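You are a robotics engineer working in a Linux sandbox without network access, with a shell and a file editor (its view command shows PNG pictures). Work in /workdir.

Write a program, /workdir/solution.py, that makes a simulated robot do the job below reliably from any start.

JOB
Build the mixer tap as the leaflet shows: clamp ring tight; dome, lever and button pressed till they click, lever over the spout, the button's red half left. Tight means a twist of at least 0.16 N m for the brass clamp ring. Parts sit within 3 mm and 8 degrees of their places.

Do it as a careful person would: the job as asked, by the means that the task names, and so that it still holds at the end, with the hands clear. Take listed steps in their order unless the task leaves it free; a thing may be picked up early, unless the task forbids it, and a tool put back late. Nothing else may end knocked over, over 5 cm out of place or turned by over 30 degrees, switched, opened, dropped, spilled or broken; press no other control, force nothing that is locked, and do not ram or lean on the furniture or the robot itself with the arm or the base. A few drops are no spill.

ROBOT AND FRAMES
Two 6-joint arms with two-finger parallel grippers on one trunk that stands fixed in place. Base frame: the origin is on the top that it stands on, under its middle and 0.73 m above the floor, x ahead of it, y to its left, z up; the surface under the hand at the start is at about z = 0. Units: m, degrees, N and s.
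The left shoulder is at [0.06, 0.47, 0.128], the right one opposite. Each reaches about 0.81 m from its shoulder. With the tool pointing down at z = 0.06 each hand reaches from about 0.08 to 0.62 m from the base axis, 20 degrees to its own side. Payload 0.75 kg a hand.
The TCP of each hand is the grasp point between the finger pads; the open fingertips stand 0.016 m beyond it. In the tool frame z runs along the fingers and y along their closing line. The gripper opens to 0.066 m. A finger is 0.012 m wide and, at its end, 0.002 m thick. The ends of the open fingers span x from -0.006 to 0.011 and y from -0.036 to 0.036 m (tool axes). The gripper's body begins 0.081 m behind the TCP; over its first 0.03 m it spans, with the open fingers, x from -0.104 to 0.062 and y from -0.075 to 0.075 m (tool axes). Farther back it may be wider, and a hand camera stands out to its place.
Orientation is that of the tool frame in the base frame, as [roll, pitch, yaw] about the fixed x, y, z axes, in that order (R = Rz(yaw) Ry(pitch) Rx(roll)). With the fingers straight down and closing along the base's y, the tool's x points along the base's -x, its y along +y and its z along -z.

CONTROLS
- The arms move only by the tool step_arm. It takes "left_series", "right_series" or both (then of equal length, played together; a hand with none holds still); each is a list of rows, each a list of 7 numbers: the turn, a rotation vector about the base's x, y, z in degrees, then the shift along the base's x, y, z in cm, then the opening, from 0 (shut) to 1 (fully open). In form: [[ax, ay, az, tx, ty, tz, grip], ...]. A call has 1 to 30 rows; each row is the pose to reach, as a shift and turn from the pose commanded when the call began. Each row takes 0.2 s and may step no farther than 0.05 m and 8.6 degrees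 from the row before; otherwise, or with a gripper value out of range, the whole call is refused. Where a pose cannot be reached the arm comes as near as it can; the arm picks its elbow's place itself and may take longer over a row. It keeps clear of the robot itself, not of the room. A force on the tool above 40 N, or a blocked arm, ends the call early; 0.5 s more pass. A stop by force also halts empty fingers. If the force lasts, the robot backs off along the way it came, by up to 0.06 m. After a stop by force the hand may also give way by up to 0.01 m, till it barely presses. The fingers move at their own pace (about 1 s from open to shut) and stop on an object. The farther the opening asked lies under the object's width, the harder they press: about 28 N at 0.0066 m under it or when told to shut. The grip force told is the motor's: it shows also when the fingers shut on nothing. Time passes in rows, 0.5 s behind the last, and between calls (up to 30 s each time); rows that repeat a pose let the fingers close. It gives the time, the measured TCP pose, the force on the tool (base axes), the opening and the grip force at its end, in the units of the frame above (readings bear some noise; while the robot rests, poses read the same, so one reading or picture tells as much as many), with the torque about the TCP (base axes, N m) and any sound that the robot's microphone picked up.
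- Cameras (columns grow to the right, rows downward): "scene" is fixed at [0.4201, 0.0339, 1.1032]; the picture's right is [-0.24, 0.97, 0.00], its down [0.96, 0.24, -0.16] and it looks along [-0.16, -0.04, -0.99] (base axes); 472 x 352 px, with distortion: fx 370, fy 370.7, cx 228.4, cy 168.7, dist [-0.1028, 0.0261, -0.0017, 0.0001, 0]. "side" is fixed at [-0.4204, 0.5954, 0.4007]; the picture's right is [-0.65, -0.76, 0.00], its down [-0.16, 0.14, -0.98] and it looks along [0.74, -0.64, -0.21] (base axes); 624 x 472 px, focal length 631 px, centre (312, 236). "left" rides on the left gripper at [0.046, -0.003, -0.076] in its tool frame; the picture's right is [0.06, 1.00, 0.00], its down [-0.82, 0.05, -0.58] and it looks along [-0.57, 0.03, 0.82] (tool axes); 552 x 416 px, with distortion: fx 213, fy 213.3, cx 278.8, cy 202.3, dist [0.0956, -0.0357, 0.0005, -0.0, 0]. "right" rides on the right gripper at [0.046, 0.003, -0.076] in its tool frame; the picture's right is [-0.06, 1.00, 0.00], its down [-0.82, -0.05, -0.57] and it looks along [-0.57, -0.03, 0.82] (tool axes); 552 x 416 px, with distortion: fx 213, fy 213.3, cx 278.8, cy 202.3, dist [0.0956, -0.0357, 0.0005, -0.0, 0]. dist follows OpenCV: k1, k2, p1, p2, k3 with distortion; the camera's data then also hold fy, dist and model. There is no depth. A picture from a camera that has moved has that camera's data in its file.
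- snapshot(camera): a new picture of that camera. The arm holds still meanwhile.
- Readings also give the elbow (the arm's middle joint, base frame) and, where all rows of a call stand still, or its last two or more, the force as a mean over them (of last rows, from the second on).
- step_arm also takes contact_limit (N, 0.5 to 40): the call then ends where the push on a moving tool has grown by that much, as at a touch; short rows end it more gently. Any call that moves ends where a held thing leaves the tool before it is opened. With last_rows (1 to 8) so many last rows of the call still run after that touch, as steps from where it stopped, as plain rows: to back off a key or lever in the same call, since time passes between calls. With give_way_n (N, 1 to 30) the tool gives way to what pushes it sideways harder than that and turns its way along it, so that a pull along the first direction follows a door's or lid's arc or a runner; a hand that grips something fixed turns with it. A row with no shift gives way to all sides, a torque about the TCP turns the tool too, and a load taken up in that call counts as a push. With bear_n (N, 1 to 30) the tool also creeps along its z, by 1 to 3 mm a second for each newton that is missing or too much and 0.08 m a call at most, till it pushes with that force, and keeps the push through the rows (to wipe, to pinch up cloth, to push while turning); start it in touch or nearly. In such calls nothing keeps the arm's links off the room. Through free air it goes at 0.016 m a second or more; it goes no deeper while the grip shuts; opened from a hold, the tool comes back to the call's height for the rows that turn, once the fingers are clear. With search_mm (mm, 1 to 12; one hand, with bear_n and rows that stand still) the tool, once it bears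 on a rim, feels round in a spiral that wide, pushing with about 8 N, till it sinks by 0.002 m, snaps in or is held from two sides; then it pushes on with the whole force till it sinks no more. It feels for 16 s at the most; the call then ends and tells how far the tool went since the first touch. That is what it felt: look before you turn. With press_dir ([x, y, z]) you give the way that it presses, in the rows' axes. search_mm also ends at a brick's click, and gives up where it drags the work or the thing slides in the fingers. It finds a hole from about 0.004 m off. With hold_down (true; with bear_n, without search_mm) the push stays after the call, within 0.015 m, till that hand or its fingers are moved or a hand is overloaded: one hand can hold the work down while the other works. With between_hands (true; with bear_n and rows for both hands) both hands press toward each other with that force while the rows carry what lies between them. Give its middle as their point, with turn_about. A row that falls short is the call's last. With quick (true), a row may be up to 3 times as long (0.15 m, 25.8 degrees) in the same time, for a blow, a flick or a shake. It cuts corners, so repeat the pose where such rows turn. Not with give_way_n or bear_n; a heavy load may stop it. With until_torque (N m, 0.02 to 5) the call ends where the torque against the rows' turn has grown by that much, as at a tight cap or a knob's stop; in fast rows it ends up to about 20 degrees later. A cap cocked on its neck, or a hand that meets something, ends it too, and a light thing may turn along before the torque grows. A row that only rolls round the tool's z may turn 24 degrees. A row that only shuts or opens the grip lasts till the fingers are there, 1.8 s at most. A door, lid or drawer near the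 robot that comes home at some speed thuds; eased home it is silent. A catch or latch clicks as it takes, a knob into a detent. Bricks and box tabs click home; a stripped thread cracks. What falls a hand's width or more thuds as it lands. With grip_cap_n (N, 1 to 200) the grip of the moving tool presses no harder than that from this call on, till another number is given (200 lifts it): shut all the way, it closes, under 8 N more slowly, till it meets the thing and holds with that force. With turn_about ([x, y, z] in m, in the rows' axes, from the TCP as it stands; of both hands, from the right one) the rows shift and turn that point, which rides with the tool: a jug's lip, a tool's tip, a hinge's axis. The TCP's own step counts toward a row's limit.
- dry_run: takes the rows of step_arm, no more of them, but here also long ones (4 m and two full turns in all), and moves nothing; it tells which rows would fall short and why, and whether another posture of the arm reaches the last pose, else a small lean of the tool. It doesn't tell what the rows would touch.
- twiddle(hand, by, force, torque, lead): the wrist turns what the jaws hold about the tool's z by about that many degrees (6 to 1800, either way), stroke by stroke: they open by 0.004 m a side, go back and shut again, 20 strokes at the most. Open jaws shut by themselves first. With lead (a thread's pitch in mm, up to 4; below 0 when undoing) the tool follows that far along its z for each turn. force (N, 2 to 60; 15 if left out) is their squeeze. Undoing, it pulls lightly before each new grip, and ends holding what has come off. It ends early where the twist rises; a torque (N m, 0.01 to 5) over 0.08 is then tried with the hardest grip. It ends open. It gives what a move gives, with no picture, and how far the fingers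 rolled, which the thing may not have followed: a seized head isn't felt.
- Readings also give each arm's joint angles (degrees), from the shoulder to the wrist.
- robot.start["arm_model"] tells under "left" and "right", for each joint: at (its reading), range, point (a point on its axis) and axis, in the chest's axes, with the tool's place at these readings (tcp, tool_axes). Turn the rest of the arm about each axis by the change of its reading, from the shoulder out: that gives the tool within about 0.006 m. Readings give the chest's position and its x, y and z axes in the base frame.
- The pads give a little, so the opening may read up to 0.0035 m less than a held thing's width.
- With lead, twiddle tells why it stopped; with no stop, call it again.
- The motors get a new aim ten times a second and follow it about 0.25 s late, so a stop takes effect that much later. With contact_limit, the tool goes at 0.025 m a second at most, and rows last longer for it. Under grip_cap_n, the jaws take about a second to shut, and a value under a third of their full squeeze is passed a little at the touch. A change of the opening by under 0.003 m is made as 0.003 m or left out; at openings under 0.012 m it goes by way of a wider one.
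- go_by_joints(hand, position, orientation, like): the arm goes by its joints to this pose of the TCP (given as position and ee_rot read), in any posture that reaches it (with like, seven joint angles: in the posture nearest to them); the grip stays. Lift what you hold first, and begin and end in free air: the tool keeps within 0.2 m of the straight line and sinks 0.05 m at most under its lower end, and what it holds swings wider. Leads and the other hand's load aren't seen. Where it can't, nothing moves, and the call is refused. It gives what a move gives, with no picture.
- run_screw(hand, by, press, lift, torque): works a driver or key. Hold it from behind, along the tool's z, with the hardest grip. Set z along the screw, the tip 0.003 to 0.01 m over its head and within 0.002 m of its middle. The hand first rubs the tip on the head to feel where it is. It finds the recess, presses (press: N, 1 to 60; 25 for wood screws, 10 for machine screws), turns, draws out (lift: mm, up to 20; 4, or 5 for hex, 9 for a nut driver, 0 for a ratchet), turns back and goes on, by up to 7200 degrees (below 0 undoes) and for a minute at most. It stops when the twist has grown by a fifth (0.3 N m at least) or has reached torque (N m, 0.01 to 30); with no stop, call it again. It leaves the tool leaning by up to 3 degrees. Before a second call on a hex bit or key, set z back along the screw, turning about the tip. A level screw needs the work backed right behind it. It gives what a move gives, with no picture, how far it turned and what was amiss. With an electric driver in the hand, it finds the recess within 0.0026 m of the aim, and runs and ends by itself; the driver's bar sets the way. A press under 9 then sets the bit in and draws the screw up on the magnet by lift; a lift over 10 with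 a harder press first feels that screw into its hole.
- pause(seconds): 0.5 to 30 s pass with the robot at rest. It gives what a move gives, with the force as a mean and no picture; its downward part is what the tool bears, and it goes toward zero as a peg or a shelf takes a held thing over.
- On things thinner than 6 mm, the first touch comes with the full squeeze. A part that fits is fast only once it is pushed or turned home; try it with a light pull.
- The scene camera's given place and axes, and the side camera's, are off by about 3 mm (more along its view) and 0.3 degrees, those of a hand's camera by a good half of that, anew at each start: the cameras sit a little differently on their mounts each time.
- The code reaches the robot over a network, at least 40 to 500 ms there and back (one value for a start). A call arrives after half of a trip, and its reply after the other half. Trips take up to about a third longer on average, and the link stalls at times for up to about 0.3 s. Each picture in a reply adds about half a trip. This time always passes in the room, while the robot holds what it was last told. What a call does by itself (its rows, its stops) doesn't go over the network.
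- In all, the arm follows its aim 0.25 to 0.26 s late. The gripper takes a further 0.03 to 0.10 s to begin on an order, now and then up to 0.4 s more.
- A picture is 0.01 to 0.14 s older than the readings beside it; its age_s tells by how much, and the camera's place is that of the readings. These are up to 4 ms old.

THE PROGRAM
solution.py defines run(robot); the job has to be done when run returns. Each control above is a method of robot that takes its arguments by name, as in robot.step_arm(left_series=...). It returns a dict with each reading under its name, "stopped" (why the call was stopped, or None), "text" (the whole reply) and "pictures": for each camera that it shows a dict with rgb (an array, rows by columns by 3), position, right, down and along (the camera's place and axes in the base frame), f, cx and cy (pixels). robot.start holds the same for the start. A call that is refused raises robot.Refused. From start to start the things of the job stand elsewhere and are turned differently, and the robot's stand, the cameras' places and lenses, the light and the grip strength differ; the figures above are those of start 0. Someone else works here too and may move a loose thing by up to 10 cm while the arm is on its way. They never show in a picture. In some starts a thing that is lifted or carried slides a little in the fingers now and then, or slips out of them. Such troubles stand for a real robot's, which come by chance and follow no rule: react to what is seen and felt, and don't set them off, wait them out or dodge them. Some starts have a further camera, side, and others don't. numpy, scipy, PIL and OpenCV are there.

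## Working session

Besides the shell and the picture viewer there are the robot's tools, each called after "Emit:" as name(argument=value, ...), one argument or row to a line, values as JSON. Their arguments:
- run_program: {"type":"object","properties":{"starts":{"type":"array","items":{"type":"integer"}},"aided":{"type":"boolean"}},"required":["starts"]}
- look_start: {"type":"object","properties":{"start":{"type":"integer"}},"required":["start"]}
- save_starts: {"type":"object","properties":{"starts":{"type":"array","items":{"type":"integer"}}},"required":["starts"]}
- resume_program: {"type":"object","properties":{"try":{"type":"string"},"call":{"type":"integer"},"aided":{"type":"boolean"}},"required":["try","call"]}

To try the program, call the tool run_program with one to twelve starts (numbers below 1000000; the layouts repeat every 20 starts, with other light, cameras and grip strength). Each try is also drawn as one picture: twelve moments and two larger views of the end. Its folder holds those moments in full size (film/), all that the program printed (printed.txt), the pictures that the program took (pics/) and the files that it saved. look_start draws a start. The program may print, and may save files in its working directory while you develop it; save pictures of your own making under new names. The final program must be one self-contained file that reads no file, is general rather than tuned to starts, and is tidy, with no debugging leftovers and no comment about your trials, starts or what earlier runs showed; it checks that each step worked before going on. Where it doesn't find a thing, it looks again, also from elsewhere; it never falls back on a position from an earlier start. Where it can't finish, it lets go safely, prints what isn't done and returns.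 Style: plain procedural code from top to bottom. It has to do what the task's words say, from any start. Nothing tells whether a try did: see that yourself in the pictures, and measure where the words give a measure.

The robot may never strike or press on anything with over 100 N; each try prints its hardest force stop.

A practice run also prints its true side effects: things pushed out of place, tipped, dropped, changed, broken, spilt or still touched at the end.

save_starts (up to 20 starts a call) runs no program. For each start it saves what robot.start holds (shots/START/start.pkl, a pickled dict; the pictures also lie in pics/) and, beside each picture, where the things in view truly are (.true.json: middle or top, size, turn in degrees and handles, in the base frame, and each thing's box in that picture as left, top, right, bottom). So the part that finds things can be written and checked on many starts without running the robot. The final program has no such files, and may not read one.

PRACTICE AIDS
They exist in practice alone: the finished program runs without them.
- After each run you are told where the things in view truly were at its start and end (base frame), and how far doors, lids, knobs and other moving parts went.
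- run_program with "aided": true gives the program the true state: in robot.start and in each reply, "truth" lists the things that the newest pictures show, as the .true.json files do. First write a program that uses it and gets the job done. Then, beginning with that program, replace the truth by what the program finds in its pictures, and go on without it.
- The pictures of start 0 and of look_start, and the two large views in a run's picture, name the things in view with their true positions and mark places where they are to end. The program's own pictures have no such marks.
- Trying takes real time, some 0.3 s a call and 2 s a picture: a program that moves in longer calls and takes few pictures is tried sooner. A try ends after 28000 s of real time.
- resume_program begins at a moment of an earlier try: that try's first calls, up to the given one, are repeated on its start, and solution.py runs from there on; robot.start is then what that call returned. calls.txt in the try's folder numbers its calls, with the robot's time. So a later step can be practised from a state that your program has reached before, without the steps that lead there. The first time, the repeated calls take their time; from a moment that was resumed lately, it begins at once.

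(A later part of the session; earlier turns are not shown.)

```bash
cd /workdir && cat dev/b_model.py dev/c_motion.py
```

```text
# ---------------------------------------------------------------- the parts' shapes

PLAIN, DARK, RED, BLUE, WHITE, BRASS, METAL = range(7)   # colours; PLAIN is table or wood
ANY = 7                                                   # a mirror, which may show any colour


def slab_corners(slab):
    return np.array([[side * half, y, z] for y, half, foot, top in slab
                     for side, z in ((-1, foot), (1, foot), (1, top), (-1, top))], float)


def shape(profile, slabs=(), lines=()):
    """A part in its own frame (on its axis, at its foot), from sizes in mm.

    profile: the closed outline that is spun round the axis, as (radius, height, colour of the face
    that follows, whether the corner shows as an edge); slabs: square pieces along y, as a colour and
    two sections (y, half width, foot, top); lines: further straight edges."""
    solid = np.zeros((400, 140), np.uint8)
    cv2.fillPoly(solid, [np.rint(np.array(profile)[:, :2] * 4).astype(np.int32)], 1)
    edges, walls, faces, colours = [], [], [], []
    angles = np.linspace(0, 2 * np.pi, 25)
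    rim = np.c_[np.cos(angles), np.sin(angles), 0 * angles]
    for (radius, height, colour, sharp), (next_radius, next_height, _, _) in zip(profile, profile[1:] + profile[:1]):
        if sharp:
            angles = np.linspace(0, 2 * np.pi, int(16 + 2.2 * radius), endpoint=False)
            cos, sin, zero = np.cos(angles), np.sin(angles), 0 * angles
            edges.append(np.c_[radius * cos, radius * sin, height + zero, -sin, cos, zero])
        if radius == next_radius > 0 and next_height > height:
            walls.append((radius, height, next_height))
        one, other = rim * radius + [0, 0, height], rim * next_radius + [0, 0, next_height]
        for k in range(24 if radius or next_radius else 0):
            faces.append([one[k], one[k + 1], other[k + 1], other[k]])
            colours.append(colour)
    lines = list(lines)
    for colour, *sections in slabs:
        corners = slab_corners(sections)
        for k in range(4):
            after = (k + 1) % 4
            lines += [corners[[k, after]], corners[[k + 4, after + 4]], corners[[k, k + 4]]]
            faces.append(corners[[k, k + 4, after + 4, after]])
        faces += [corners[:4], corners[:3:-1]]
        colours += [colour] * 6
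    edges += [segment(a, b, 3 + int(np.linalg.norm(np.subtract(a, b)) / 3)) for a, b in lines]
    faces = np.array(faces) * MM
    return dict(solid=cv2.erode(solid, np.ones((3, 3), np.uint8)).astype(bool),
                edges=np.vstack(edges) * np.r_[[MM] * 3, [1] * 3], walls=np.array(walls) * MM,
                slabs=[np.array(sections) * MM for _, *sections in slabs], faces=faces,
                colours=np.array(colours), corners=np.unique(faces.reshape(-1, 3).round(5), axis=0))


SEAL = shape([(10.3, 0, DARK, 1), (16.7, 0, DARK, 1), (16.7, 8, DARK, 1), (10.3, 8, DARK, 1)])
CARTRIDGE = shape([(0, 0, BLUE, 0), (17.5, 0, BLUE, 1), (17.5, 8.4, WHITE, 1), (17.5, 31.2, WHITE, 1),
                   (12.1, 31.2, WHITE, 0), (12.1, 43.4, WHITE, 1), (0, 43.4, WHITE, 0)],
                  [(METAL, (-4.5, 4.5, 43.4, 62), (4.5, 4.5, 43.4, 62)), (BLUE, (17.3, 3, 0, 20), (20.5, 3, 0, 20))])
RING = shape([(21.3, 0, BRASS, 1), (24, 0, BRASS, 1), (24, 19.5, BRASS, 1), (12.5, 20, BRASS, 1),
              (12.5, 16, BRASS, 0), (21.3, 16, BRASS, 0)])
DOME = shape([(25, 0, METAL, 1), (27, 0, ANY, 1), (27, 22, METAL, 1), (25, 30, METAL, 0), (20.8, 35, METAL, 0),
              (14.7, 35, DARK, 1), (14.7, 33, DARK, 0), (25, 27, DARK, 0)])
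LIMITER = shape([(6.9, 0, RED, 1), (11.8, 0, RED, 1), (11.8, 9, RED, 1), (6.9, 9, RED, 1)])
LEVER = shape([(0, 9, METAL, 0), (19, 9, METAL, 0), (19, 0, METAL, 0), (22, 0, ANY, 1), (22, 19, METAL, 1),
               (20.5, 22, METAL, 0), (8.6, 22, METAL, 0), (8.6, 30, METAL, 1), (4.4, 30, METAL, 1),
               (4.4, 24, METAL, 0), (0, 24, METAL, 0)], [(METAL, (-84, 7, 24, 28), (-20, 8.5, 15, 20))])
BUTTON = shape([(0, 0, METAL, 0), (4, 0, ANY, 1), (4, 5, METAL, 0), (9, 5, ANY, 1), (9, 13, METAL, 1),
                (7.9, 14, BLUE, 1), (0, 14, BLUE, 0)], lines=[((0, -7, 14), (0, 0, 14)), ((0, 0, 14), (0, 7, 14))] * 2)
BUTTON["colours"][(BUTTON["colours"] == BLUE) & (BUTTON["faces"][..., 0].mean(1) < 0)] = RED
ROD = shape([(0, 0, METAL, 0), (3, 0, ANY, 1), (3, 74, ANY, 0), (7, 77, ANY, 0), (7, 89, METAL, 1), (0, 90, METAL, 0)])


def hidden_by(model, eye, points):
    """Which points the part hides from eye; all in the part's frame."""
    ways = eye - points
    ways /= np.linalg.norm(ways, axis=1)[:, None]
    probes = points[:, None] + np.geomspace(0.8 * MM, 0.09, 36)[:, None] * ways[:, None]
    x, y, z = np.moveaxis(probes, -1, 0)
    rows, columns = np.rint(z * 4000).astype(int), np.rint(np.hypot(x, y) * 4000).astype(int)
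    inside = (rows > 0) & model["solid"][np.clip(rows, 0, 399), np.minimum(columns, 139)]
    for slab in model["slabs"]:
        half, foot, top = (np.interp(y, slab[:, 0], slab[:, k], left=0, right=0) for k in (1, 2, 3))
        inside |= (np.abs(x) < half - 0.1 * MM) & (z > foot + 0.1 * MM) & (z < top - 0.1 * MM)
    return inside.any(1)


def visible_edges(view, model, pose):
    """Points and tangents, in the part's frame, of the edges that the view shows."""
    eye = apply(inverse(pose), view["pose"][:3, 3])
    edges = [model["edges"]]
    for radius, foot, top in model["walls"]:
        if np.hypot(*eye[:2]) > 1.2 * radius:
            for sign in (-1, 1):
                angle = np.arctan2(eye[1], eye[0]) + sign * np.arccos(radius / np.hypot(*eye[:2]))
                x, y = radius * np.cos(angle), radius * np.sin(angle)
                edges.append(segment((x, y, foot), (x, y, top), 2 + int((top - foot) / (3 * MM))))
    edges = np.vstack(edges)
    edges = edges[~hidden_by(model, eye, edges[:, :3])]
    points = apply(pose, edges[:, :3])
    beyond = apply(inverse(view["tool"]), points)[:, 2] > FINGERTIP
    edges = edges[~(beyond & behind_fingers(view, project(view, points)))]
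    return edges[:, :3], edges[:, 3:]


def edge_strength(view, pixels, normals, reach):
    offsets, colour = profiles(view["rgb"], pixels, normals, reach + 2)
    slope = ndimage.gaussian_filter1d(colour, 1.5, 1, order=1)
    strength = np.linalg.norm(slope, axis=2) / np.sqrt((colour.mean(2) + 20) / 100)
    return offsets[4:-4], np.nan_to_num(strength[:, 4:-4])


def leeway(sideways, upward, tipping, turning):
    """The spread of a pose, from millimetres and degrees."""
    return np.array([sideways * MM, sideways * MM, upward * MM, tipping * DEG, tipping * DEG, turning * DEG])


def fit_part(view, model, guess, spread, pivot=0.0):
    """The part's pose from its edges in a hand's view, and the share of the edges that agree.

    spread is that of the guess, whose turns are about the point at height pivot on the axis."""
    about = shift(0, 0, pivot)
    pose, prior, share = guess, np.diag(spread ** -2.0), 0.0
    for reach in (20, 8, 3, 2):
        points, tangents = visible_edges(view, model, pose)
        if len(points) < 12:
            return guess, 0.0
        pixels, normals = edge_normals(view, apply(pose, points), tangents @ pose[:3, :3].T)
        slopes = np.stack([((project(view, apply(nudged(pose @ about, step) @ inverse(about), points)) - pixels)
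                            * normals).sum(1) / 1e-6 for step in 1e-6 * np.eye(6)], 1)
        offsets, strength = edge_strength(view, pixels, normals, reach)
        so_far = difference(pose @ about, guess @ about)
        if reach > 3:
            broad = ndimage.gaussian_filter1d(np.sqrt(np.minimum(strength, 16)), reach / 8, 1)
            tries = np.random.default_rng(0).normal(size=(3000, 6)) * spread * reach / 18
            index = np.clip(np.rint((tries @ slopes.T - offsets[0]) * 2), 0, len(offsets) - 1).astype(int)
            merit = broad[np.arange(len(points)), index].mean(1) - 0.015 * (((tries + so_far) / spread) ** 2).sum(1)
            step = tries[merit.argmax()]
        else:
            errors, height = peaks(offsets, strength * np.exp(-0.25 * (offsets / reach) ** 2))
            seen = height > 1.5
            step, _, left = robust_step(slopes[seen], errors[seen], 1.2, reach, prior, so_far)
            share = (np.abs(left) < 0.8).sum() / max(12, (strength.max(1) > 0).sum())
        pose = nudged(pose @ about, step) @ inverse(about)
    return pose, share


# ---------------------------------------------------------------- fine motion

def slopes_at(arm, point):
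    """The joint angles, and the Jacobian of a point that rides with the tool."""
    joints = fine_joints(arm)
    jacobian = forward(arm, joints)[1]
    jacobian[:3] += np.cross(jacobian[3:].T, point - true_pose(arm)[:3, 3]).T
    return joints, jacobian


def settle(arm, goal, held=np.eye(4), near=0.6 * MM, level=1.2 * MM, tries=8):
    """Brings the tool, or what it holds, close to a goal that lies a few millimetres off.

    Only the shoulder and the wrist move, since the other joints stick and then jump too far."""
    for _ in range(tries):
        now = true_pose(arm) @ held
        error = difference(goal, now)
        off_level = error[2] > level or error[2] < -level and arm["push"] < TOUCH
        if not off_level and (arm["push"] > TOUCH or np.hypot(*error[:2]) < near and abs(error[5]) < 1.2 * DEG):
            return
        joints, jacobian = slopes_at(arm, now[:3, 3])
        used, rows = ([1, 3, 4, 5], [0, 1, 2, 5]) if off_level else ([3, 4, 5], [0, 1, 5])
        step = np.zeros(6)
        step[used] = np.linalg.solve(jacobian[np.ix_(rows, used)], error[rows])
        drive(arm, joints + np.clip(step, -0.2, 0.2) * (np.abs(step) > 0.07 * DEG), 0.008)


def dip(arm, depth):
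    """Lowers the tool by the shoulder alone, till it has sunk that far or meets something."""
    height = true_pose(arm)[2, 3] - depth
    for _ in range(8):
        left = true_pose(arm)[2, 3] - height
        if left < 0.5 * MM or arm["push"] > TOUCH:
            return
        joints, jacobian = slopes_at(arm, true_pose(arm)[:3, 3])
        drive(arm, joints - np.eye(6)[1] * np.clip(left, 1.5 * MM, 3 * MM) / jacobian[2, 1], 0.002)


def sink(arm, goal, force):
    """Lowers the tool straight to the goal, but only till it pushes with that force or a catch clicks."""
    load, clicks = 0.0, arm["clicks"]
    for _ in range(40):
        height = true_pose(arm)[2, 3]
        if height < goal[2, 3] + 1 * MM or arm["push"] > force or arm["clicks"] > clicks or load > force + 15:
            break
        if load == 0 and arm["push"] > TOUCH:
            load = arm["push"] + 4
        move(arm, at_height(goal, max(goal[2, 3], height - (3 if load else 5) * MM)), 0.002, load)
        if load and true_pose(arm)[2, 3] > height - 1.5 * MM:
            load += 3
    ease_off(arm)
```

```bash
cd /workdir && cat dev/d_plan.py
```

```text
# ---------------------------------------------------------------- keeping clear

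def block(frame, x, y, half_x, half_y, rounding, top):
    """An obstacle that stands on the table: a box with rounded corners."""
    return [*apply(frame, [x, y, 0])[:2], heading(frame), half_x, half_y, rounding, top]


def obstacles(room, without=None):
    base, tap = np.eye(4), room["tap"]
    blocks = [block(base, 0, 0, 9, 9, 0, 0), block(base, 0, 0, 0, 0, 0.052, 0.06), block(base, 0, 0, 0, 0, 0.045, 0.11),
              block(base, -0.08, 0, 0.075, 0, 0.028, 1), block(tap, -0.02, 0, 0.085, 0.1, 0, BOARD_TOP),
              block(tap, -0.07, 0, 0.052, 0.016, 0, 0.085), block(tap, 0, 0, 0, 0, 0.0275, 0.1)]
    blocks += [block(base, *arm["points"][0][:2], 0, 0, 0.1, 0.2) for arm in room["arms"]]
    for name, pose in room["places"].items():
        if name != without:
            corners = apply(pose, PARTS[name]["model"]["corners"])
            blocks += outline_blocks(PARTS[name]["model"], pose, corners)
    return np.array(blocks + room["fixtures"])


def outline_blocks(model, pose, corners):
    if tilt(pose) > 15 * DEG:
        (x, y), (long, wide), angle = cv2.minAreaRect(corners[:, :2].astype(np.float32))
        return [[x, y, angle * DEG, long / 2, wide / 2, 0, corners[:, 2].max()]]
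    blocks = [block(pose, 0, 0, 0, 0, radius, pose[2, 3] + top + 3 * MM) for radius, _, top in model["walls"]]
    return blocks + [block(pose, 0, slab[:, 0].mean(), slab[:, 1].max(), np.ptp(slab[:, 0]) / 2, 0,
                           pose[2, 3] + slab[:, 3].max()) for slab in model["slabs"]]


def gaps(blocks, balls):
    """How near some balls (x, y, z, radius) come to each obstacle."""
    x, y, yaw, half_x, half_y, rounding, top = blocks.T
    east, north = balls[:, :1] - x, balls[:, 1:2] - y
    along = np.abs(east * np.cos(yaw) + north * np.sin(yaw)) - half_x
    across = np.abs(north * np.cos(yaw) - east * np.sin(yaw)) - half_y
    beside = np.hypot(np.maximum(along, 0), np.maximum(across, 0)) + np.minimum(np.maximum(along, across), 0)
    return (np.maximum(beside - rounding, balls[:, 2:3] - top) - balls[:, 3:]).min(0)


def hand_balls(width):
    """The hand as balls in the tool's frame."""
    balls = []
    for back in (0, 8, 16, 26, 38, 50, 65, 80):
        low, high, thick = (np.interp(back, [0, 50, 95], sizes) for sizes in ([-2, -24, -20], [9, 24, 20], [2, 23, 25]))
        balls += [[x, side * (width / MM / 2 + y), 16 - back, 0] for side in (-1, 1)
                  for x in (low, (low + high) / 2, high) for y in (0.1 * back, thick)]
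    balls += [[x, y, -96, 15] for x in (-12, 12) for y in range(-60, 61, 20)] + [[48, 0, -84, 15]]
    balls += [[x, y, -108, 20] for x in (-84, -55) for y in (-10, 10)] + [[0, 0, z, 42] for z in (-140, -180, -220)]
    return np.array(balls) * MM


def carried(balls, pose):
    return np.c_[apply(pose, balls[:, :3]), balls[:, 3]]


def strain(arm, blocks, balls, pose, rise):
    """How awkward it is to take this pose and rise from it; infinite where it can't be done."""
    stretch = max(np.linalg.norm(to_wrist(arm, raised(pose, up))) for up in (0, rise))
    if stretch > 0.595:
        return np.inf
    placed = carried(balls, pose)
    tips = balls[:, 2] > 0
    near_tips = gaps(blocks, placed[tips])
    near = min(gaps(blocks, placed[~tips]).min(), near_tips[blocks[:, 6] > placed[:, 2].min()].min(initial=1))
    if near_tips.min() < -0.5 * MM or near < 2 * MM:
        return np.inf
    joints = joints_for(arm, pose, 10 * DEG)
    if joints is None:
        return np.inf
    return (max(0, stretch - 0.56) / 0.025) ** 2 + (max(0, 0.02 - near) / 0.01) ** 2 \
        + (tilt(pose @ DOWN) / (28 * DEG)) ** 2 + 0.3 * (joints[5] / np.pi) ** 2


def plan(room, without, width, grips, source, goals, arms=None):
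    """The easiest arm, grip and goal. Grips are tool poses in the part's frame; the source and
    each goal are a pose of the part and how far it has to rise there."""
    blocks, balls = obstacles(room, without), hand_balls(width)
    least, best = np.inf, None
    for arm in arms or room["arms"]:
        known = {}
        for grip in grips:
            first = strain(arm, blocks, balls, source[0] @ grip, source[1]) + 0.4 * arm["parked"]
            for goal, rise in goals:
                if first < least:
                    key = tuple(np.rint((goal @ grip).ravel() * 999.7).astype(int))
                    if key not in known:
                        known[key] = strain(arm, blocks, balls, goal @ grip, rise)
                    if first + known[key] < least:
                        least, best = first + known[key], (arm, grip, goal)
    if best is None:
        raise Setback("no hand can get at it")
    trace("plan", best[0]["name"], least, "lean", tilt(best[1] @ DOWN) / DEG, "yaws", heading(source[0] @ best[1]) / DEG, heading(best[2] @ best[1]) / DEG)
    return best


def within_reach(arm, pose):
    """The pose, leaning outward as far as it takes to reach it in comfort."""
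    towards = bearing(arm, pose[:3, 3])
    for _ in range(20):
        if np.linalg.norm(to_wrist(arm, pose)) < 0.578:
            break
        pose = nudged(pose, np.array([0, 0, 0, np.sin(towards), -np.cos(towards), 0]) * 2 * DEG)
    return pose


def drawn_in(arm, pose):
    """A pose high up between this one and the shoulder."""
    towards = bearing(arm, pose[:3, 3])
    out = pose.copy()
    out[:3, 3] = arm["points"][1] + [0.31 * np.cos(towards), 0.31 * np.sin(towards), 0.11]
    return out


def travel(room, arm, pose, without=None):
    """Moves the hand to a pose by a way that is clear, once the other hand is out of it."""
    for other in room["arms"]:
        if other is not arm and not other["parked"]:
            park(room, other)
    go_round(room, arm, pose, without)
    arm["parked"] = False


def go_round(room, arm, pose, without=None):
    blocks, balls = obstacles(room, without), hand_balls(max(arm["width"], arm["grip"] * 0.066))
    if arm["held"]:
        corners = apply(arm["held"]["pose"], PARTS[arm["held"]["name"]]["model"]["corners"])
        balls = np.vstack([balls, np.c_[corners, np.zeros(len(corners))]])
    here = true_pose(arm)
    wanted = min(0.015, *(gaps(blocks, carried(balls, end)).min() - 2 * MM for end in (here, pose)))
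    top = max(here[2, 3], pose[2, 3])
    leaving = [[], [at_height(here, top)], [at_height(here, top + 0.05)], [drawn_in(arm, here)],
               [raised(here, 0.05), drawn_in(arm, here)]]
    arriving = [[], [at_height(pose, top)], [at_height(pose, top + 0.05)], [drawn_in(arm, pose)],
                [drawn_in(arm, pose), raised(pose, 0.05)]]
    widest, best = min(wanted, 2 * MM) - 1e-6, None
    for i, k in sorted(np.ndindex(5, 5), key=sum):
        route = [fine_joints(arm)] + [joints_for(arm, within_reach(arm, stop)) for stop in leaving[i] + arriving[k]]
        route.append(joints_for(arm, pose))
        if any(joints is None for joints in route):
            continue
        gap = min(gaps(blocks, carried(balls, true_pose(arm, read, a + (b - a) * count / 16))).min()
                  for a, b in zip(route, route[1:]) for count, read in enumerate(way_between(arm, a, b, 16)))
        if gap > widest:
            widest, best = gap, route
        if gap >= wanted:
            break
    if best is None:
        raise Setback("no clear way")
    for joints in best[1:]:
        drive(arm, joints)


def park(room, arm):
    arm["grip"] = 1.0
    point = arm["points"][1] + [0.27, -0.03 * arm["side"], 0.14]
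    go_round(room, arm, hand_down(point, bearing(arm, point)))
    arm["parked"] = True
```

```bash
cd /workdir && cat dev/g_steps.py dev/m1.py dev/z_dbg.py; cat mk.sh tr.sh lg.py sv.py ut.py ed.py
```

```text
# ---------------------------------------------------------------- the job

def part(model, pad, width, squeeze, over, gate, release, seat, yaw=None, x=0.0, press=None):
    """How a part is handled, from millimetres and newtons.

    pad, width, squeeze: the height on it, the width and the force of the grip. Heights of its foot on the
    tap: over what is there already, at the gate where it has to be lined up, where it is let go, and
    in its seat. yaw, x: its turn (None if it is round) and its place. press: the opening, the height
    on the part and the force with which the fingertips push it home."""
    return dict(model=model, pad=pad * MM, width=width * MM, squeeze=squeeze, over=over * MM, gate=gate * MM,
                release=release * MM, seat=seat * MM, yaw=yaw, x=x * MM, press=press)


PARTS = {
    "foot seal": part(SEAL, 7, 34, 6, 112, 112, 109, 109),
    "cartridge": part(CARTRIDGE, 50, 9, 60, 119, 119, 90, 90, yaw=-90 * DEG, press=(2, 62, 30)),
    "clamp ring": part(RING, 9, 48, 60, 152, 119, 111, 106),
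    "dome": part(DOME, 11, 54, 60, 152, 127, 101, 100, press=(33, 35, 33)),
    "limiter ring": part(LIMITER, 6.5, 23.5, 20, 152, 152, 139, 134),
    "lever": part(LEVER, 9, 44, 60, 152, 146, 136, 135, yaw=-90 * DEG, press=(9, 30, 33)),
    "button": part(BUTTON, 10, 18, 30, 165, 165, 161.5, 160, yaw=-90 * DEG, press=(4, 14, 33)),
    "waste rod": part(ROD, 83, 14, 60, 62, 60, 42, 18, x=50),
}
# The parts that go on another part: which, and at what height on it.
GUIDES = {"clamp ring": ("cartridge", 0.043), "button": ("lever", 0.03)}
PAD = np.array([0.003, 0, 0.012])   # where the fingers touch, in the tool's frame
ALL_ROUND = np.arange(0, 360, 15) * DEG
LEANS = np.array([0, 10, -10, 18, -18, 25, -25, 31, 37]) * DEG


def grips_at(height, yaws, leans):
    return [hand_down([0, 0, height], yaw) @ turn([0, -lean, 0]) @ shift(*-PAD) for lean in leans for yaw in yaws]


def seat_of(room, name, height="seat"):
    spec = PARTS[name]
    return room["tap"] @ shift(spec["x"], 0, spec[height]) @ spin(spec["yaw"] or 0.0)


def calibrate(room, arm):
    """Has the arm look at its fingers, and at the tap's board from several sides."""
    sight_fingers(arm, look(arm))
    seen = 0
    for x, y, z, yaw in ((-0.02, 0.05, 0.24, 90), (-0.04, 0.04, 0.17, 45), (0, 0.03, 0.17, 135),
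                         (0, 0, 0.2, 180), (-0.02, 0.1, 0.16, 90), (0, 0, 0.17, 20)):
        pose = room["tap"] @ hand_down([x, y * arm["side"], z], -yaw * arm["side"] * DEG)
        travel(room, arm, within_reach(arm, pose))
        seen += sight_board(arm, look(arm))
    if seen < 3:
        raise Setback("the tap's board is not seen")


def look_at_tap(arm):
    """A view near the tap, and what has to be added to the hand's pose to match it."""
    view = look(arm)
    sight_board(arm, view)
    return view, view["tool"] @ inverse(true_pose(arm))


def check_held(arm):
    if arm["width"] < PARTS[arm["held"]["name"]]["width"] * 0.75 - 1 * MM:
        raise Setback("it is not in the fingers")


def take(room, arm, name, grip, rise):
    """Picks the part up from where it was seen last."""
    spec = PARTS[name]
    model, pose = spec["model"], room["places"][name]
    clear = apply(pose, model["corners"])[:, 2].max() - apply(pose @ grip, [0, 0, FINGERTIP])[2]
    arm["grip"] = min(1.0, (spec["width"] + 0.02) / 0.066)
    travel(room, arm, raised(pose @ grip, clear + 0.035))
    for above in (clear + 0.008, min(clear, 0.008)):
        seen = sight_part(room, look(arm), name, pose)
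        if seen is None or apart(seen, pose) > 0.012:
            raise Setback("it has moved")
        pose = room["places"][name] = seen
        move(arm, raised(pose @ grip, above + 0.003), 0.012)
        settle(arm, raised(pose @ grip, above), near=1.2 * MM, level=5 * MM)
    settle(arm, pose @ grip, level=1 * MM)
    held = inverse(true_pose(arm)) @ pose
    held[1, 3] -= apply(held, [0, 0, spec["pad"]])[1]
    set_grip(arm, 0, grip_cap_n=spec["squeeze"])
    arm["held"] = dict(name=name, pose=held, anchor=held)
    del room["places"][name]
    check_held(arm)
    move(arm, raised(true_pose(arm), rise), 0.015)
    sight_held(arm, look(arm))


def sight_held(arm, view):
    """Finds how the part lies in the fingers now."""
    check_held(arm)
    held = arm["held"]
    spec, guess = PARTS[held["name"]], view["tool"] @ held["anchor"]
    turning = 4 if held["name"] in ("lever", "button") else 0.1
    pose, share = fit_part(view, spec["model"], guess, leeway(0.6, 2, 1.2, turning), spec["pad"])
    trace("held", share, difference(pose, guess) / leeway(1, 1, 1, 1), vs(arm["held"]["name"], pose))
    if share > 0.35:
        held["pose"] = inverse(view["tool"]) @ pose
        if np.any(np.abs(difference(pose, guess)) > leeway(3, 3, 3, 6)):
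            held["anchor"] = held["pose"]


def line_up(room, arm, goal, near):
    """Brings the held part to the goal, by the look of both. Gives the goal as the arm reckons it."""
    view, offset = look_at_tap(arm)
    sight_held(arm, view)
    goal = inverse(offset) @ goal
    settle(arm, goal, arm["held"]["pose"], near, 2 * MM)
    return goal


def foot_height(arm):
    return (true_pose(arm) @ arm["held"]["pose"])[2, 3]


def put_on(room, arm, name, goal):
    """Takes the held part to the tap and lowers it into its place."""
    spec = PARTS[name]
    travel(room, arm, at_height(goal, spec["over"] + 0.02) @ inverse(arm["held"]["pose"]))
    sight_held(arm, look_at_tap(arm)[0])
    if spec["over"] > spec["gate"] + 0.01:
        settle(arm, at_height(goal, spec["over"] + 0.015), arm["held"]["pose"], 1.5 * MM, 8 * MM)
    move(arm, at_height(goal, spec["gate"] + 0.012) @ inverse(arm["held"]["pose"]), 0.008)
    settle(arm, at_height(goal, spec["gate"] + 0.006), arm["held"]["pose"], 1.5 * MM, 3 * MM)
    inside = max(spec["release"], spec["gate"] - (0.018 if name == "cartridge" else 0.005))
    for x, y in ((0, 0), (0, 0), (1, 0), (-1, 0), (0, 1), (0, -1), (2, 1), (-2, -1), (-1, 2), (1, -2)):
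        aim = line_up(room, arm, shift(x * MM, y * MM) @ at_height(goal, spec["gate"] + 0.003), 0.5 * MM)
        if name == "cartridge":
            sink(arm, at_height(aim, spec["seat"] - 0.004) @ inverse(arm["held"]["pose"]), 28)
        else:
            dip(arm, foot_height(arm) - inside + 0.5 * MM)
        sight_held(arm, look(arm))
        trace("dip", foot_height(arm), arm["push"])
        if foot_height(arm) < inside + 1.5 * MM:
            break
        settle(arm, raised(aim, 0.002), arm["held"]["pose"], 2 * MM, 2 * MM)
    else:
        raise Setback("it does not go in")
    if foot_height(arm) > spec["release"] + 0.004:
        sink(arm, at_height(aim, spec["release"]) @ inverse(arm["held"]["pose"]), TOUCH)
        trace("sunk", foot_height(arm))
    else:
        ease_off(arm)


def let_go(room, arm):
    """Opens the fingers and lifts them clear of the part."""
    name = arm["held"]["name"]
    pose = room["places"][name] = true_pose(arm) @ arm["held"]["pose"]
    arm["held"] = None
    set_grip(arm, PARTS[name]["width"] + 0.011)
    top = apply(pose, PARTS[name]["model"]["corners"])[:, 2].max()
    move(arm, at_height(true_pose(arm), top + 0.032), 0.012)


def press_home(room, name):
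    """Pushes the part down with the fingertips, till it snaps or takes the whole force."""
    spec, pose = PARTS[name], room["places"][name]
    width, height, force = spec["press"][0] * MM, spec["press"][1] * MM, spec["press"][2]
    upright = shift(*pose[:3, 3])
    arm, grip, _ = plan(room, name, width, grips_at(height + 0.004, ALL_ROUND, LEANS),
                        (raised(upright, 0.02), 0), [(raised(upright, 0.02), 0)])
    touch = upright @ grip
    arm["grip"] = width / 0.066
    travel(room, arm, at_height(touch, max(touch[2, 3], spec["over"] + 0.01) + 0.02))
    play_rows(arm, np.zeros((1, 6)), grip_cap_n=200)
    move(arm, raised(touch, 0.012), 0.01)
    touch = inverse(look_at_tap(arm)[1]) @ touch
    settle(arm, raised(touch, 0.003), level=2 * MM)
    dip(arm, 0.008)
    sink(arm, raised(touch, spec["seat"] - pose[2, 3] - 0.005), force)
    trace("pressed", true_pose(arm)[2, 3] - touch[2, 3] + pose[2, 3], arm["clicks"])
    move(arm, raised(touch, 0.022), 0.012)
    return arm


def sight_seated(room, arm, name):
    """Looks at the part on the tap; gives how far it is from its seat."""
    spec, seat = PARTS[name], seat_of(room, name)
    view, turning = look_at_tap(arm)[0], 0.1 if spec["yaw"] is None else 4
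    pose, share = fit_part(view, spec["model"], seat, leeway(0.7, 3, 1, turning))
    trace("seated", share, difference(pose, seat) / leeway(1, 1, 1, 1), vs(name, pose))
    room["places"][name], share = fit_part(view, spec["model"], seat, leeway(0.7, 0.1, 0.5, turning))
    trace("seated", share, difference(room["places"][name], seat) / leeway(1, 1, 1, 1), vs(name, room["places"][name]))
    return difference(pose, seat)


def screw_down(room):
    """Turns the clamp ring clockwise, stroke by stroke, till it is tight."""
    axis = room["tap"][:3, 3]
    arm = min(room["arms"], key=lambda one: np.linalg.norm(one["points"][1] - axis))
    start = hand_down(axis + [0, 0, 0.131], bearing(arm, axis) + 120 * DEG) @ shift(-1 * MM)
    arm["grip"] = 1.0
    travel(room, arm, within_reach(arm, raised(start, 0.045)), "cartridge")
    clockwise = -np.sign(forward(arm, arm["joints"])[1][5, 5]) * np.eye(6)[5]
    turned = 0.0
    for _ in range(9):
        move(arm, raised(start, 0.002), 0.012)
        settle(arm, start, near=1 * MM, level=2 * MM)
        set_grip(arm, 0, grip_cap_n=200)
        before = fine_joints(arm)
        free = drive(arm, before + clockwise * 228 * DEG, until_torque=0.2)
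        turned += (fine_joints(arm) - before) @ clockwise
        twists = []
        if not free:
            for _ in range(8):
                play_rows(arm, [[0, 0, 0, 0, 0, -k * DEG] for k in (1, 2)])
                twists.append(arm["twist"])
                if arm["twist"] > 0.36:
                    break
        trace("stroke", turned / DEG, twists, true_pose(arm)[:3, 3] / MM - axis / MM)
        set_grip(arm, 0.066)
        look(arm); trace(vs("clamp ring", seat_of(room, "clamp ring")))
        if twists and max(twists) > 0.26:
            break
    move(arm, within_reach(arm, raised(true_pose(arm), 0.045)), 0.012)
    return arm


def fit(room, name):
    spec = PARTS[name]
    pose = locate(room, name)
    seat = seat_of(room, name, "release")
    if spec["yaw"] is None:
        pose = room["places"][name] = pose @ spin(-heading(pose))
    goals = [(seat @ spin(yaw), spec["over"] + 0.02 - spec["release"]) for yaw in (ALL_ROUND if spec["yaw"] is None else [0])]
    grips = grips_at(spec["pad"], ALL_ROUND[::6] if name == "cartridge" else ALL_ROUND, LEANS)
    arm, grip, goal = plan(room, name, min(0.066, spec["width"] + 0.02), grips, (pose, 0.05), goals)
    for one in room["arms"]:
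        one["clicks"] = 0
    take(room, arm, name, grip, 0.045)
    if name in GUIDES:
        goal[:2, 3] = apply(room["places"][GUIDES[name][0]], [0, 0, GUIDES[name][1]])[:2]
    put_on(room, arm, name, goal)
    let_go(room, arm)
    if name == "clamp ring":
        arm = screw_down(room)
    elif spec["press"] and name != "cartridge" and arm["clicks"] < 1:
        arm = press_home(room, name)
    sight_seated(room, arm, name)
def locate(room,name):
    for a in room['arms']:
        if not a['parked']: park(room,a)
    room['robot'].snapshot(camera='scene')
    t=TRUTH[N[name]];trace('locate',name,t['centre'],t['yaw'],t['tilt'])
    if t['tilt']>12: raise RuntimeError('fallen')
    room['places'][name]=STATE['W']@tpose(name);return room['places'][name]
def sight_part(room,view,name,pose):
    T=STATE['W']@tpose(name);s=PARTS[name]
    if s['yaw'] is None: T=T@spin(heading(pose)-heading(T))
    p,share=fit_part(view,s['model'],T,leeway(2,.3,.1 if name!='waste rod' else 1,.1 if s['yaw'] is None else 4))
    trace('sight',share,vs(name,p));return p
def main(robot):
    rod=TRUTH['pop-up waste rod']['centre'];tap=shift(round((rod[0]-.115)/.05)*.05+.035,round((rod[1]+.2)/.05)*.05,0)
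    STATE['tap']=tap[:3,3];STATE['W']=np.eye(4)
    room=dict(robot=robot,tap=tap,arms=[new_arm(robot,n,tap) for n in('left','right')],places={},fixtures=[block(tap,.08,-.2,.016,.025,0,.034)])
    for a in room['arms']: park(room,a)
    robot.snapshot(camera='scene')
    for n in PARTS:
        if N[n] in TRUTH: room['places'][n]=tpose(n)
    t=TRUTH.get('mixer tap leaflet')
    if t:
        F=shift(*t['centre'][:2])@spin((t['yaw']+90)*DEG)
        room['fixtures']+=[block(F,.0+k*.02,0,.1,.21,0,min(.27,(k+1)*.0286)) for k in range(10)]
    STATE['tag']='cal'
    for a in room['arms'][::-1]: calibrate(room,a)
    for name in PARTS:
        STATE['tag']=name
        for k in range(5):
            try: fit(room,name);break
            except Setback as e:
                trace('SETBACK',name,e);print('SETBACK',name,str(e)[:50])
                if 'go in' in str(e): return
                for a in room['arms']:
                    if not a['parked']:
                        a['held']=None;set_grip(a,.066);look(a);move(a,within_reach(a,raised(true_pose(a),.04)));look(a)
            except RuntimeError as e:
                print(e,name);return


# ---- development only
import pickle, copy
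np.set_printoptions(suppress=True, precision=1, linewidth=200)
LOG = []
TRACE = open('trace.txt', 'w')
VIEWS = []
TRUTH = {}
STATE = dict(calls=0, tag='')
def trace(*a):
    print('[%d]' % STATE['calls'], *[round(x, 4) if isinstance(x, float) else x for x in a], file=TRACE, flush=True)
class Spy:
    def __init__(s, robot):
        s.r = robot; s.start = robot.start; s.Refused = robot.Refused
        for t in robot.start.get('truth') or []: TRUTH[t['name']] = t
    def __getattr__(s, n):
        def f(**k):
            r = getattr(s.r, n)(**k)
            STATE['calls'] += 1
            for t in r.get('truth') or []: TRUTH[t['name']] = t
            STATE['truth'] = r.get('truth')
            LOG.append((STATE['calls'], n, k, {a: b for a, b in r.items() if a != 'pictures'}))
            extra = [l for l in r['text'].split('\n') if not l.startswith(('time_s', 'left_', 'right_', 'chest', 'left joints', 'right joints', 'taken', 'stops so far', 'head pan'))]
            if extra or r['stopped']: trace('   >>', n, r['stopped'] if not extra else '', ' | '.join(extra)[:400])
            if n == 'snapshot' and k['camera'] in ('scene', 'side'):
                VIEWS.append(dict(view=as_view(r['pictures'][k['camera']]), cam=k['camera'], call=STATE['calls'], truth=r.get('truth'), tag=STATE['tag']))
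            return r
        return f
_look = look
def look(arm):
    v = _look(arm)
    VIEWS.append(dict(view=v, cam=arm['name'], call=STATE['calls'], truth=STATE['truth'], tag=STATE['tag'], arm=copy.deepcopy({k: x for k, x in arm.items() if k not in ('robot', 'other', 'room')})))
    return v
def dump():
    for v in VIEWS:
        v['view'] = {k: (x.astype(np.uint8) if k == 'rgb' else x) for k, x in v['view'].items() if k in ('rgb', 'pose', 'focal', 'centre', 'dist', 'read', 'joints', 'width', 'tool')}
    pickle.dump(dict(log=LOG, views=VIEWS), open('log.pkl', 'wb'))
def run(robot):
    try: main(Spy(robot))
    finally: dump()
N = {'foot seal': 'rubber foot seal', 'cartridge': 'tap cartridge', 'clamp ring': 'brass clamp ring', 'dome': 'chrome dome', 'limiter ring': 'red limiter ring', 'lever': 'tap lever', 'button': 'hot and cold button', 'waste rod': 'pop-up waste rod'}
def tpose(n, t=None):
    t = t or TRUTH[N[n]]
    return shift(*t['centre'][:2], (t['foot_top_z'][0] + t['foot_top_z'][1] - PARTS[n]['model']['corners'][:, 2].max()) / 2) @ spin(t['yaw'] * DEG) @ shift(0, .031 * (n == 'lever') - .0015 * (n == 'cartridge'), 0)
def vs(n, pose):
    t = [t for t in STATE.get('truth') or [] if t['name'] == N[n]]
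    if not t or 'W' not in STATE: return ''
    T = STATE['W'] @ tpose(n, t[0]); h = shift(0, 0, PARTS[n]['model']['corners'][:, 2].max() / 2)
    return 'ERR %s yaw %.0f | true %s tilt %d' % ((pose @ h - T @ h)[:3, 3] / MM, 0 if PARTS[n]['yaw'] is None else wrapped(heading(pose) - heading(T)) / DEG, (tpose(n, t[0])[:3, 3] - STATE['tap']) / MM, t[0]['tilt'])
#!/bin/bash
cat dev/[a-y]_*.py dev/z_dbg.py "$@" > solution.py
#!/bin/bash
# tr.sh run from [to]
awk -v a=${2:-0} -v b=${3:-99999} '{n=substr($1,2)+0; if(n>=a&&n<=b)print}' runs/$1/trace.txt | tr -s ' ' | sed 's/\[ /[/g; s/ \]/]/g; s/-0\. /0 /g; s/\. / /g' | cut -c1-220
from ut import *
a=sys.argv;L=load(a[1])['log']
for l in L:
    if not int(a[2])<=l[0]<=int(a[3]): continue
    if l[1]=='snapshot': print(l[0],'snap');continue
    h='left' if 'left_series' in l[2] else 'right';r=l[3];rows=np.array(l[2].get(h+'_series',[[0]*7]))
    print(l[0],h[0],r['time_s'],len(rows),'d',rows[-1,3:6]*10,'rz %.0f'%rows[-1,2],'p',np.array(r[h+'_position'])*1000,'F',r[h+'_contact_force'],'w',r[h+'_width'],r[h+'_grip_force'],r.get('heard',''))
"""sv.py run [from [to]] : montage of the hand views of a run, zoomed round the TCP"""
from ut import *
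def show(run,sel=None,r=110,cols=5,size=330,out='v/m.png',gain=1.3,c=(279,160)):
    V=[v for v in load(run)['views'] if v['cam'] in('left','right') and (sel is None or sel(v))]
    mont([zoom(fl(v['view']),c,r,size,gain=gain,text='%d %s'%(v['call'],v['tag'])) for v in V],out,cols,1)
if __name__=='__main__':
    a=sys.argv;lo=int(a[2]) if len(a)>2 else 0;hi=int(a[3]) if len(a)>3 else 1e9
    show(a[1],lambda v:lo<=v['call']<=hi,r=int(a[4]) if len(a)>4 else 110)
import sys,pickle,glob,json,os
import numpy as np,cv2
from mont import mont
for f in sorted(glob.glob('/workdir/dev/[a-y]_*.py')): exec(compile(open(f).read(),f,'exec'))
np.set_printoptions(suppress=True,precision=1,linewidth=200)
VERB=[0]
def trace(*a):
    if VERB[0]: print(*a)
def load(run): return pickle.load(open(f'/workdir/runs/{run}/log.pkl','rb'))
def fl(v):
    v=dict(v);v['rgb']=v['rgb'].astype(np.float32);return v
def zoom(v,c,r,out=380,pts=None,gain=1,text=None,px=None):
    uv=project(v,np.array(c,float)) if len(c)==3 else np.array(c,float)
    if len(c)==3: r=r*v['focal'][0]/apply(inverse(v['pose']),c)[2]
    s=out/(2*r);M=np.array([[s,0,out/2-s*uv[0]],[0,s,out/2-s*uv[1]]])
    im=cv2.warpAffine(np.clip(v['rgb'][...,::-1]*float(gain),0,255).astype(np.uint8),M,(out,out),flags=cv2.INTER_CUBIC)
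    for P,col in zip([project(v,p) for p in pts or []]+list(px or []),[(0,255,0),(255,0,255),(0,255,255),(0,0,255)]):
        for q in (P*s+M[:,2]):
            if np.abs(q).max()<2000: cv2.circle(im,tuple(np.round(q*16).astype(int)),14,col,-1,cv2.LINE_AA,4)
    if text: cv2.putText(im,str(text),(3,13),0,0.42,(0,255,255),1)
    return im
def truth(i):
    T={}
    for f in glob.glob(f'/workdir/shots/{i%20}/pics/*.true.json'):
        for t in json.load(open(f))['things']: T[t['name']]=t
    return T
class F:
    def __init__(s,n):
        import glob
        s.p=glob.glob('/workdir/dev/%s*'%n)[0];s.s=open(s.p).read()
    def __enter__(s): return s
    def __exit__(s,t,*a):
        if t is None: open(s.p,'w').write(s.s)
    def rep(s,a,b):
        assert a in s.s,a
        s.s=s.s.replace(a,b)
    def fn(s,name,text=''):
        import re
        m=re.search(r'^def %s\(.*?(?=^\S|\Z)'%name,s.s,re.S|re.M);assert m,name
        m2=re.search(r'^def %s\([^\n]*\n.*?(?=^\S|\Z)'%name,s.s,re.S|re.M)
        end='\n\n\n' if m2.end()<len(s.s) else '\n'
        s.s=s.s[:m2.start()]+(text.strip('\n')+end if text else '')+s.s[m2.end():]
```

```bash
cd /workdir && grep -n -B8 -A3 SETBACK runs/014_start14/trace.txt | cut -c1-200 | head -80; echo; grep -n -B6 -A1 SETBACK runs/014_start1/trace.txt | cut -c1-200 | head -50
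```

```text
8-[63] held 0.4848 [-0.4  0.2 -1.2 -0.  -0.2  0. ] ERR [ 0.7  1.  -1.3] yaw 0 | true [ -2.   0. 111.] tilt 2
9-[63] dip 0.1097 4.3
10-[67] seated 0.4892 [-0.4 -0.5 -0.7 -0.1  0.2 -0. ] ERR [-0.4 -0.5  0.3] yaw 0 | true [  0.   0. 108.] tilt 8
11-[67] seated 0.5252 [-0.6 -0.8 -0.   0.   0.  -0. ] ERR [-0.6 -0.8  1. ] yaw 0 | true [  0.   0. 108.] tilt 8
12-[69] locate cartridge [0.242, 0.243, 0.031] 107.0 0
13-[69] plan left 3.7436 lean 31.0 yaws 107.0 -90.0
14-[71] sight 0.7804 ERR [0.2 0.3 0.1] yaw -1 | true [-141.6  293.4    0. ] tilt 0
15-[74] sight 0.7541 ERR [0.1 0.4 0.1] yaw -1 | true [-141.6  293.4    0. ] tilt 0
16:[77] SETBACK cartridge it is not in the fingers
17-[83] locate cartridge [0.236, 0.27, 0.031] 116.0 0
18-[83] plan left 3.9416 lean 25.0 yaws -64.0 90.0
19-[85] sight 0.8859 ERR [ 0.7 -0.7  0.1] yaw 1 | true [-147.7  320.7    0. ] tilt 0
--
86-[373] sunk 0.1341
87-[376] seated 0.431 [-0.2 -0.3 -2.3 -0.1 -0.1  0. ] ERR [ 5.8 -2.3 25.2] yaw 0 | true [ -6.    2.  106.5] tilt 14
88-[376] seated 0.3846 [-0.7 -1.2 -0.   0.  -0.1  0. ] ERR [ 5.3 -3.2 27.5] yaw 0 | true [ -6.    2.  106.5] tilt 14
89-[378] locate lever [0.396, -0.327, 0.015] 101.0 0
90-[378] plan right 0.864 lean 10.0 yaws -94.0 75.0
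91-[380] sight 0.4768 ERR [ 1.6 -1.3  0. ] yaw -1 | true [ -19.4 -282.9    0. ] tilt 0
92-[383] sight 0.4386 ERR [ 1.3 -1.5  0. ] yaw -1 | true [ -19.4 -282.9    0. ] tilt 0
93-[385]    >> step_arm  stopped in row 1 (right hand): the force on the tool passed its limit at 40 N (the readings are from after the stop); the commanded pose is now the measured one
94:[385] SETBACK lever stopped in row 1 (right hand): the force on the tool passed its limit at 40 N (the readings are from after the stop); the commanded pose is now the measured one
95-[391] locate lever [0.391, -0.328, 0.015] 97.0 0
96-[391] plan right 0.8738 lean 10.0 yaws -98.0 75.0
97-[393] sight 0.4852 ERR [ 1.  -1.3  0. ] yaw -1 | true [ -24.8 -281.8    0. ] tilt 0
98-[395] sight 0.4425 ERR [ 0.8 -1.8 -0. ] yaw -1 | true [ -24.8 -281.8    0. ] tilt 0
99:[399] SETBACK lever it is not in the fingers
100-[405] locate lever [0.387, -0.327, 0.015] 111.0 0
101-[405] plan right 0.8439 lean 10.0 yaws -84.0 75.0
102-[407] sight 0.479 ERR [ 1.5 -1.1  0.1] yaw -2 | true [ -26.9 -288.1    0. ] tilt 0
103-[409] sight 0.4204 ERR [ 1.6 -2.   0. ] yaw -2 | true [ -26.9 -288.1    0. ] tilt 0
104-[411]    >> step_arm  stopped in row 1 (right hand): the force on the tool passed its limit at 40 N (the readings are from after the stop); the commanded pose is now the measured one
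105:[411] SETBACK lever stopped in row 1 (right hand): the force on the tool passed its limit at 40 N (the readings are from after the stop); the commanded pose is now the measured one
106-[417] locate lever [0.382, -0.329, 0.015] 110.0 0
107-[417] plan right 0.8465 lean 10.0 yaws -85.0 75.0
108-[419] sight 0.4768 ERR [ 1.4 -1.2  0.1] yaw -2 | true [ -32.1 -289.6    0. ] tilt 0
109-[421] sight 0.4336 ERR [ 1.4 -1.6  0. ] yaw -2 | true [ -32.1 -289.6    0. ] tilt 0
110-[424]    >> step_arm  stopped in row 3 (right hand): the held thing left the tool; the commanded pose is now the measured one
111:[424] SETBACK lever stopped in row 3 (right hand): the held thing left the tool; the commanded pose is now the measured one
112-[430] locate lever [0.379, -0.328, 0.015] 124.0 0
113-[430] plan right 0.8174 lean 10.0 yaws -86.0 60.0
114-[432] sight 0.4244 ERR [ 1.4 -0.7  0.1] yaw -2 | true [ -31.7 -295.3    0. ] tilt 0

57-[283] pressed 0.1042 1
58-[285] seated 0.5366 [ 0.1  0.   1.3  0.3 -0.2  0. ] ERR [ 0.  -0.   1.3] yaw 0 | true [  0.   0. 100.] tilt 0
59-[285] seated 0.4573 [ 0.2 -0.3  0.   0.2  0.   0. ] ERR [ 0.3 -0.3  0. ] yaw 0 | true [  0.   0. 100.] tilt 0
60-[287] locate limiter ring [0.075, 0.178, 0.005] 116.0 0
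61-[287] plan left 0.9763 lean 10.0 yaws -90.0 -75.0
62-[289] sight 0.6897 ERR [1.  0.1 0.1] yaw 0 | true [-360.  165.    0.] tilt 0
63:[289] SETBACK limiter ring it has moved
64-[295] locate limiter ring [0.008, 0.228, 0.005] 122.0 0
--
73-[330] seated 0.6348 [-0.4  1.2  1.4 -0.4 -0.1 -0. ] ERR [-0.4  0.2  1.4] yaw 0 | true [  0.   1. 134.] tilt 1
74-[330] seated 0.4828 [-0.4  0.8 -0.  -0.1  0.   0. ] ERR [-0.4 -0.2 -0. ] yaw 0 | true [  0.   1. 134.] tilt 1
75-[332] locate lever [0.466, -0.287, 0.015] 71.0 0
76-[332] plan right 3.448 lean 25.0 yaws -124.0 75.0
77-[334] sight 0.4113 ERR [-0.1  0.3 -0.2] yaw -2 | true [  51.7 -326.9    0. ] tilt 0
78-[338] sight 0.4561 ERR [-0.9 -1.   0.1] yaw -1 | true [  51.7 -326.9    0. ] tilt 0
79:[340] SETBACK lever it is not in the fingers
80-[346] locate lever [0.465, -0.288, 0.015] 58.0 0
81-[346] plan right 3.0913 lean 25.0 yaws 43.0 -105.0
82-[348] sight 0.5423 ERR [-0.1 -0.7  0. ] yaw 1 | true [  53.7 -321.6    0. ] tilt 0
83-[350] sight 0.5299 ERR [-0.4 -0.6  0. ] yaw -1 | true [  53.7 -321.6    0. ] tilt 0
84:[352] SETBACK lever it is not in the fingers
85-[358] locate lever [0.448, -0.297, 0.015] 57.0 0
86-[358] plan right 3.091 lean 25.0 yaws 42.0 -105.0
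87-[360] sight 0.5106 ERR [-0.2 -1.1 -0. ] yaw -0 | true [  37.  -330.1    0. ] tilt 0
88-[363] sight 0.5248 ERR [-0.2 -0.6  0. ] yaw -0 | true [  37.  -330.1    0. ] tilt 0
89:[365] SETBACK lever it is not in the fingers
90-[371] locate lever [0.439, -0.304, 0.015] 57.0 0
91-[371] plan right 3.0911 lean 25.0 yaws 42.0 -105.0
92-[373] sight 0.5461 ERR [-0.1 -0.7  0. ] yaw 2 | true [  28.  -337.1    0. ] tilt 0
93-[375] sight 0.5294 ERR [ 0.2 -0.7 -0. ] yaw -0 | true [  28.  -337.1    0. ] tilt 0
94:[377] SETBACK lever it is not in the fingers
95-[383] locate lever [0.437, -0.307, 0.015] 44.0 0
96-[383] plan right 3.0897 lean 25.0 yaws 29.0 -105.0
97-[385] sight 0.5282 ERR [-0.1 -0.4 -0. ] yaw 1 | true [  30.5 -334.7    0. ] tilt 0
98-[388] sight 0.4519 ERR [-0.2 -0.2  0. ] yaw 1 | true [  30.5 -334.7    0. ] tilt 0
99:[390] SETBACK lever it is not in the fingers
100-[396] locate button [0.473, -0.094, 0.007] -167.0 0
```

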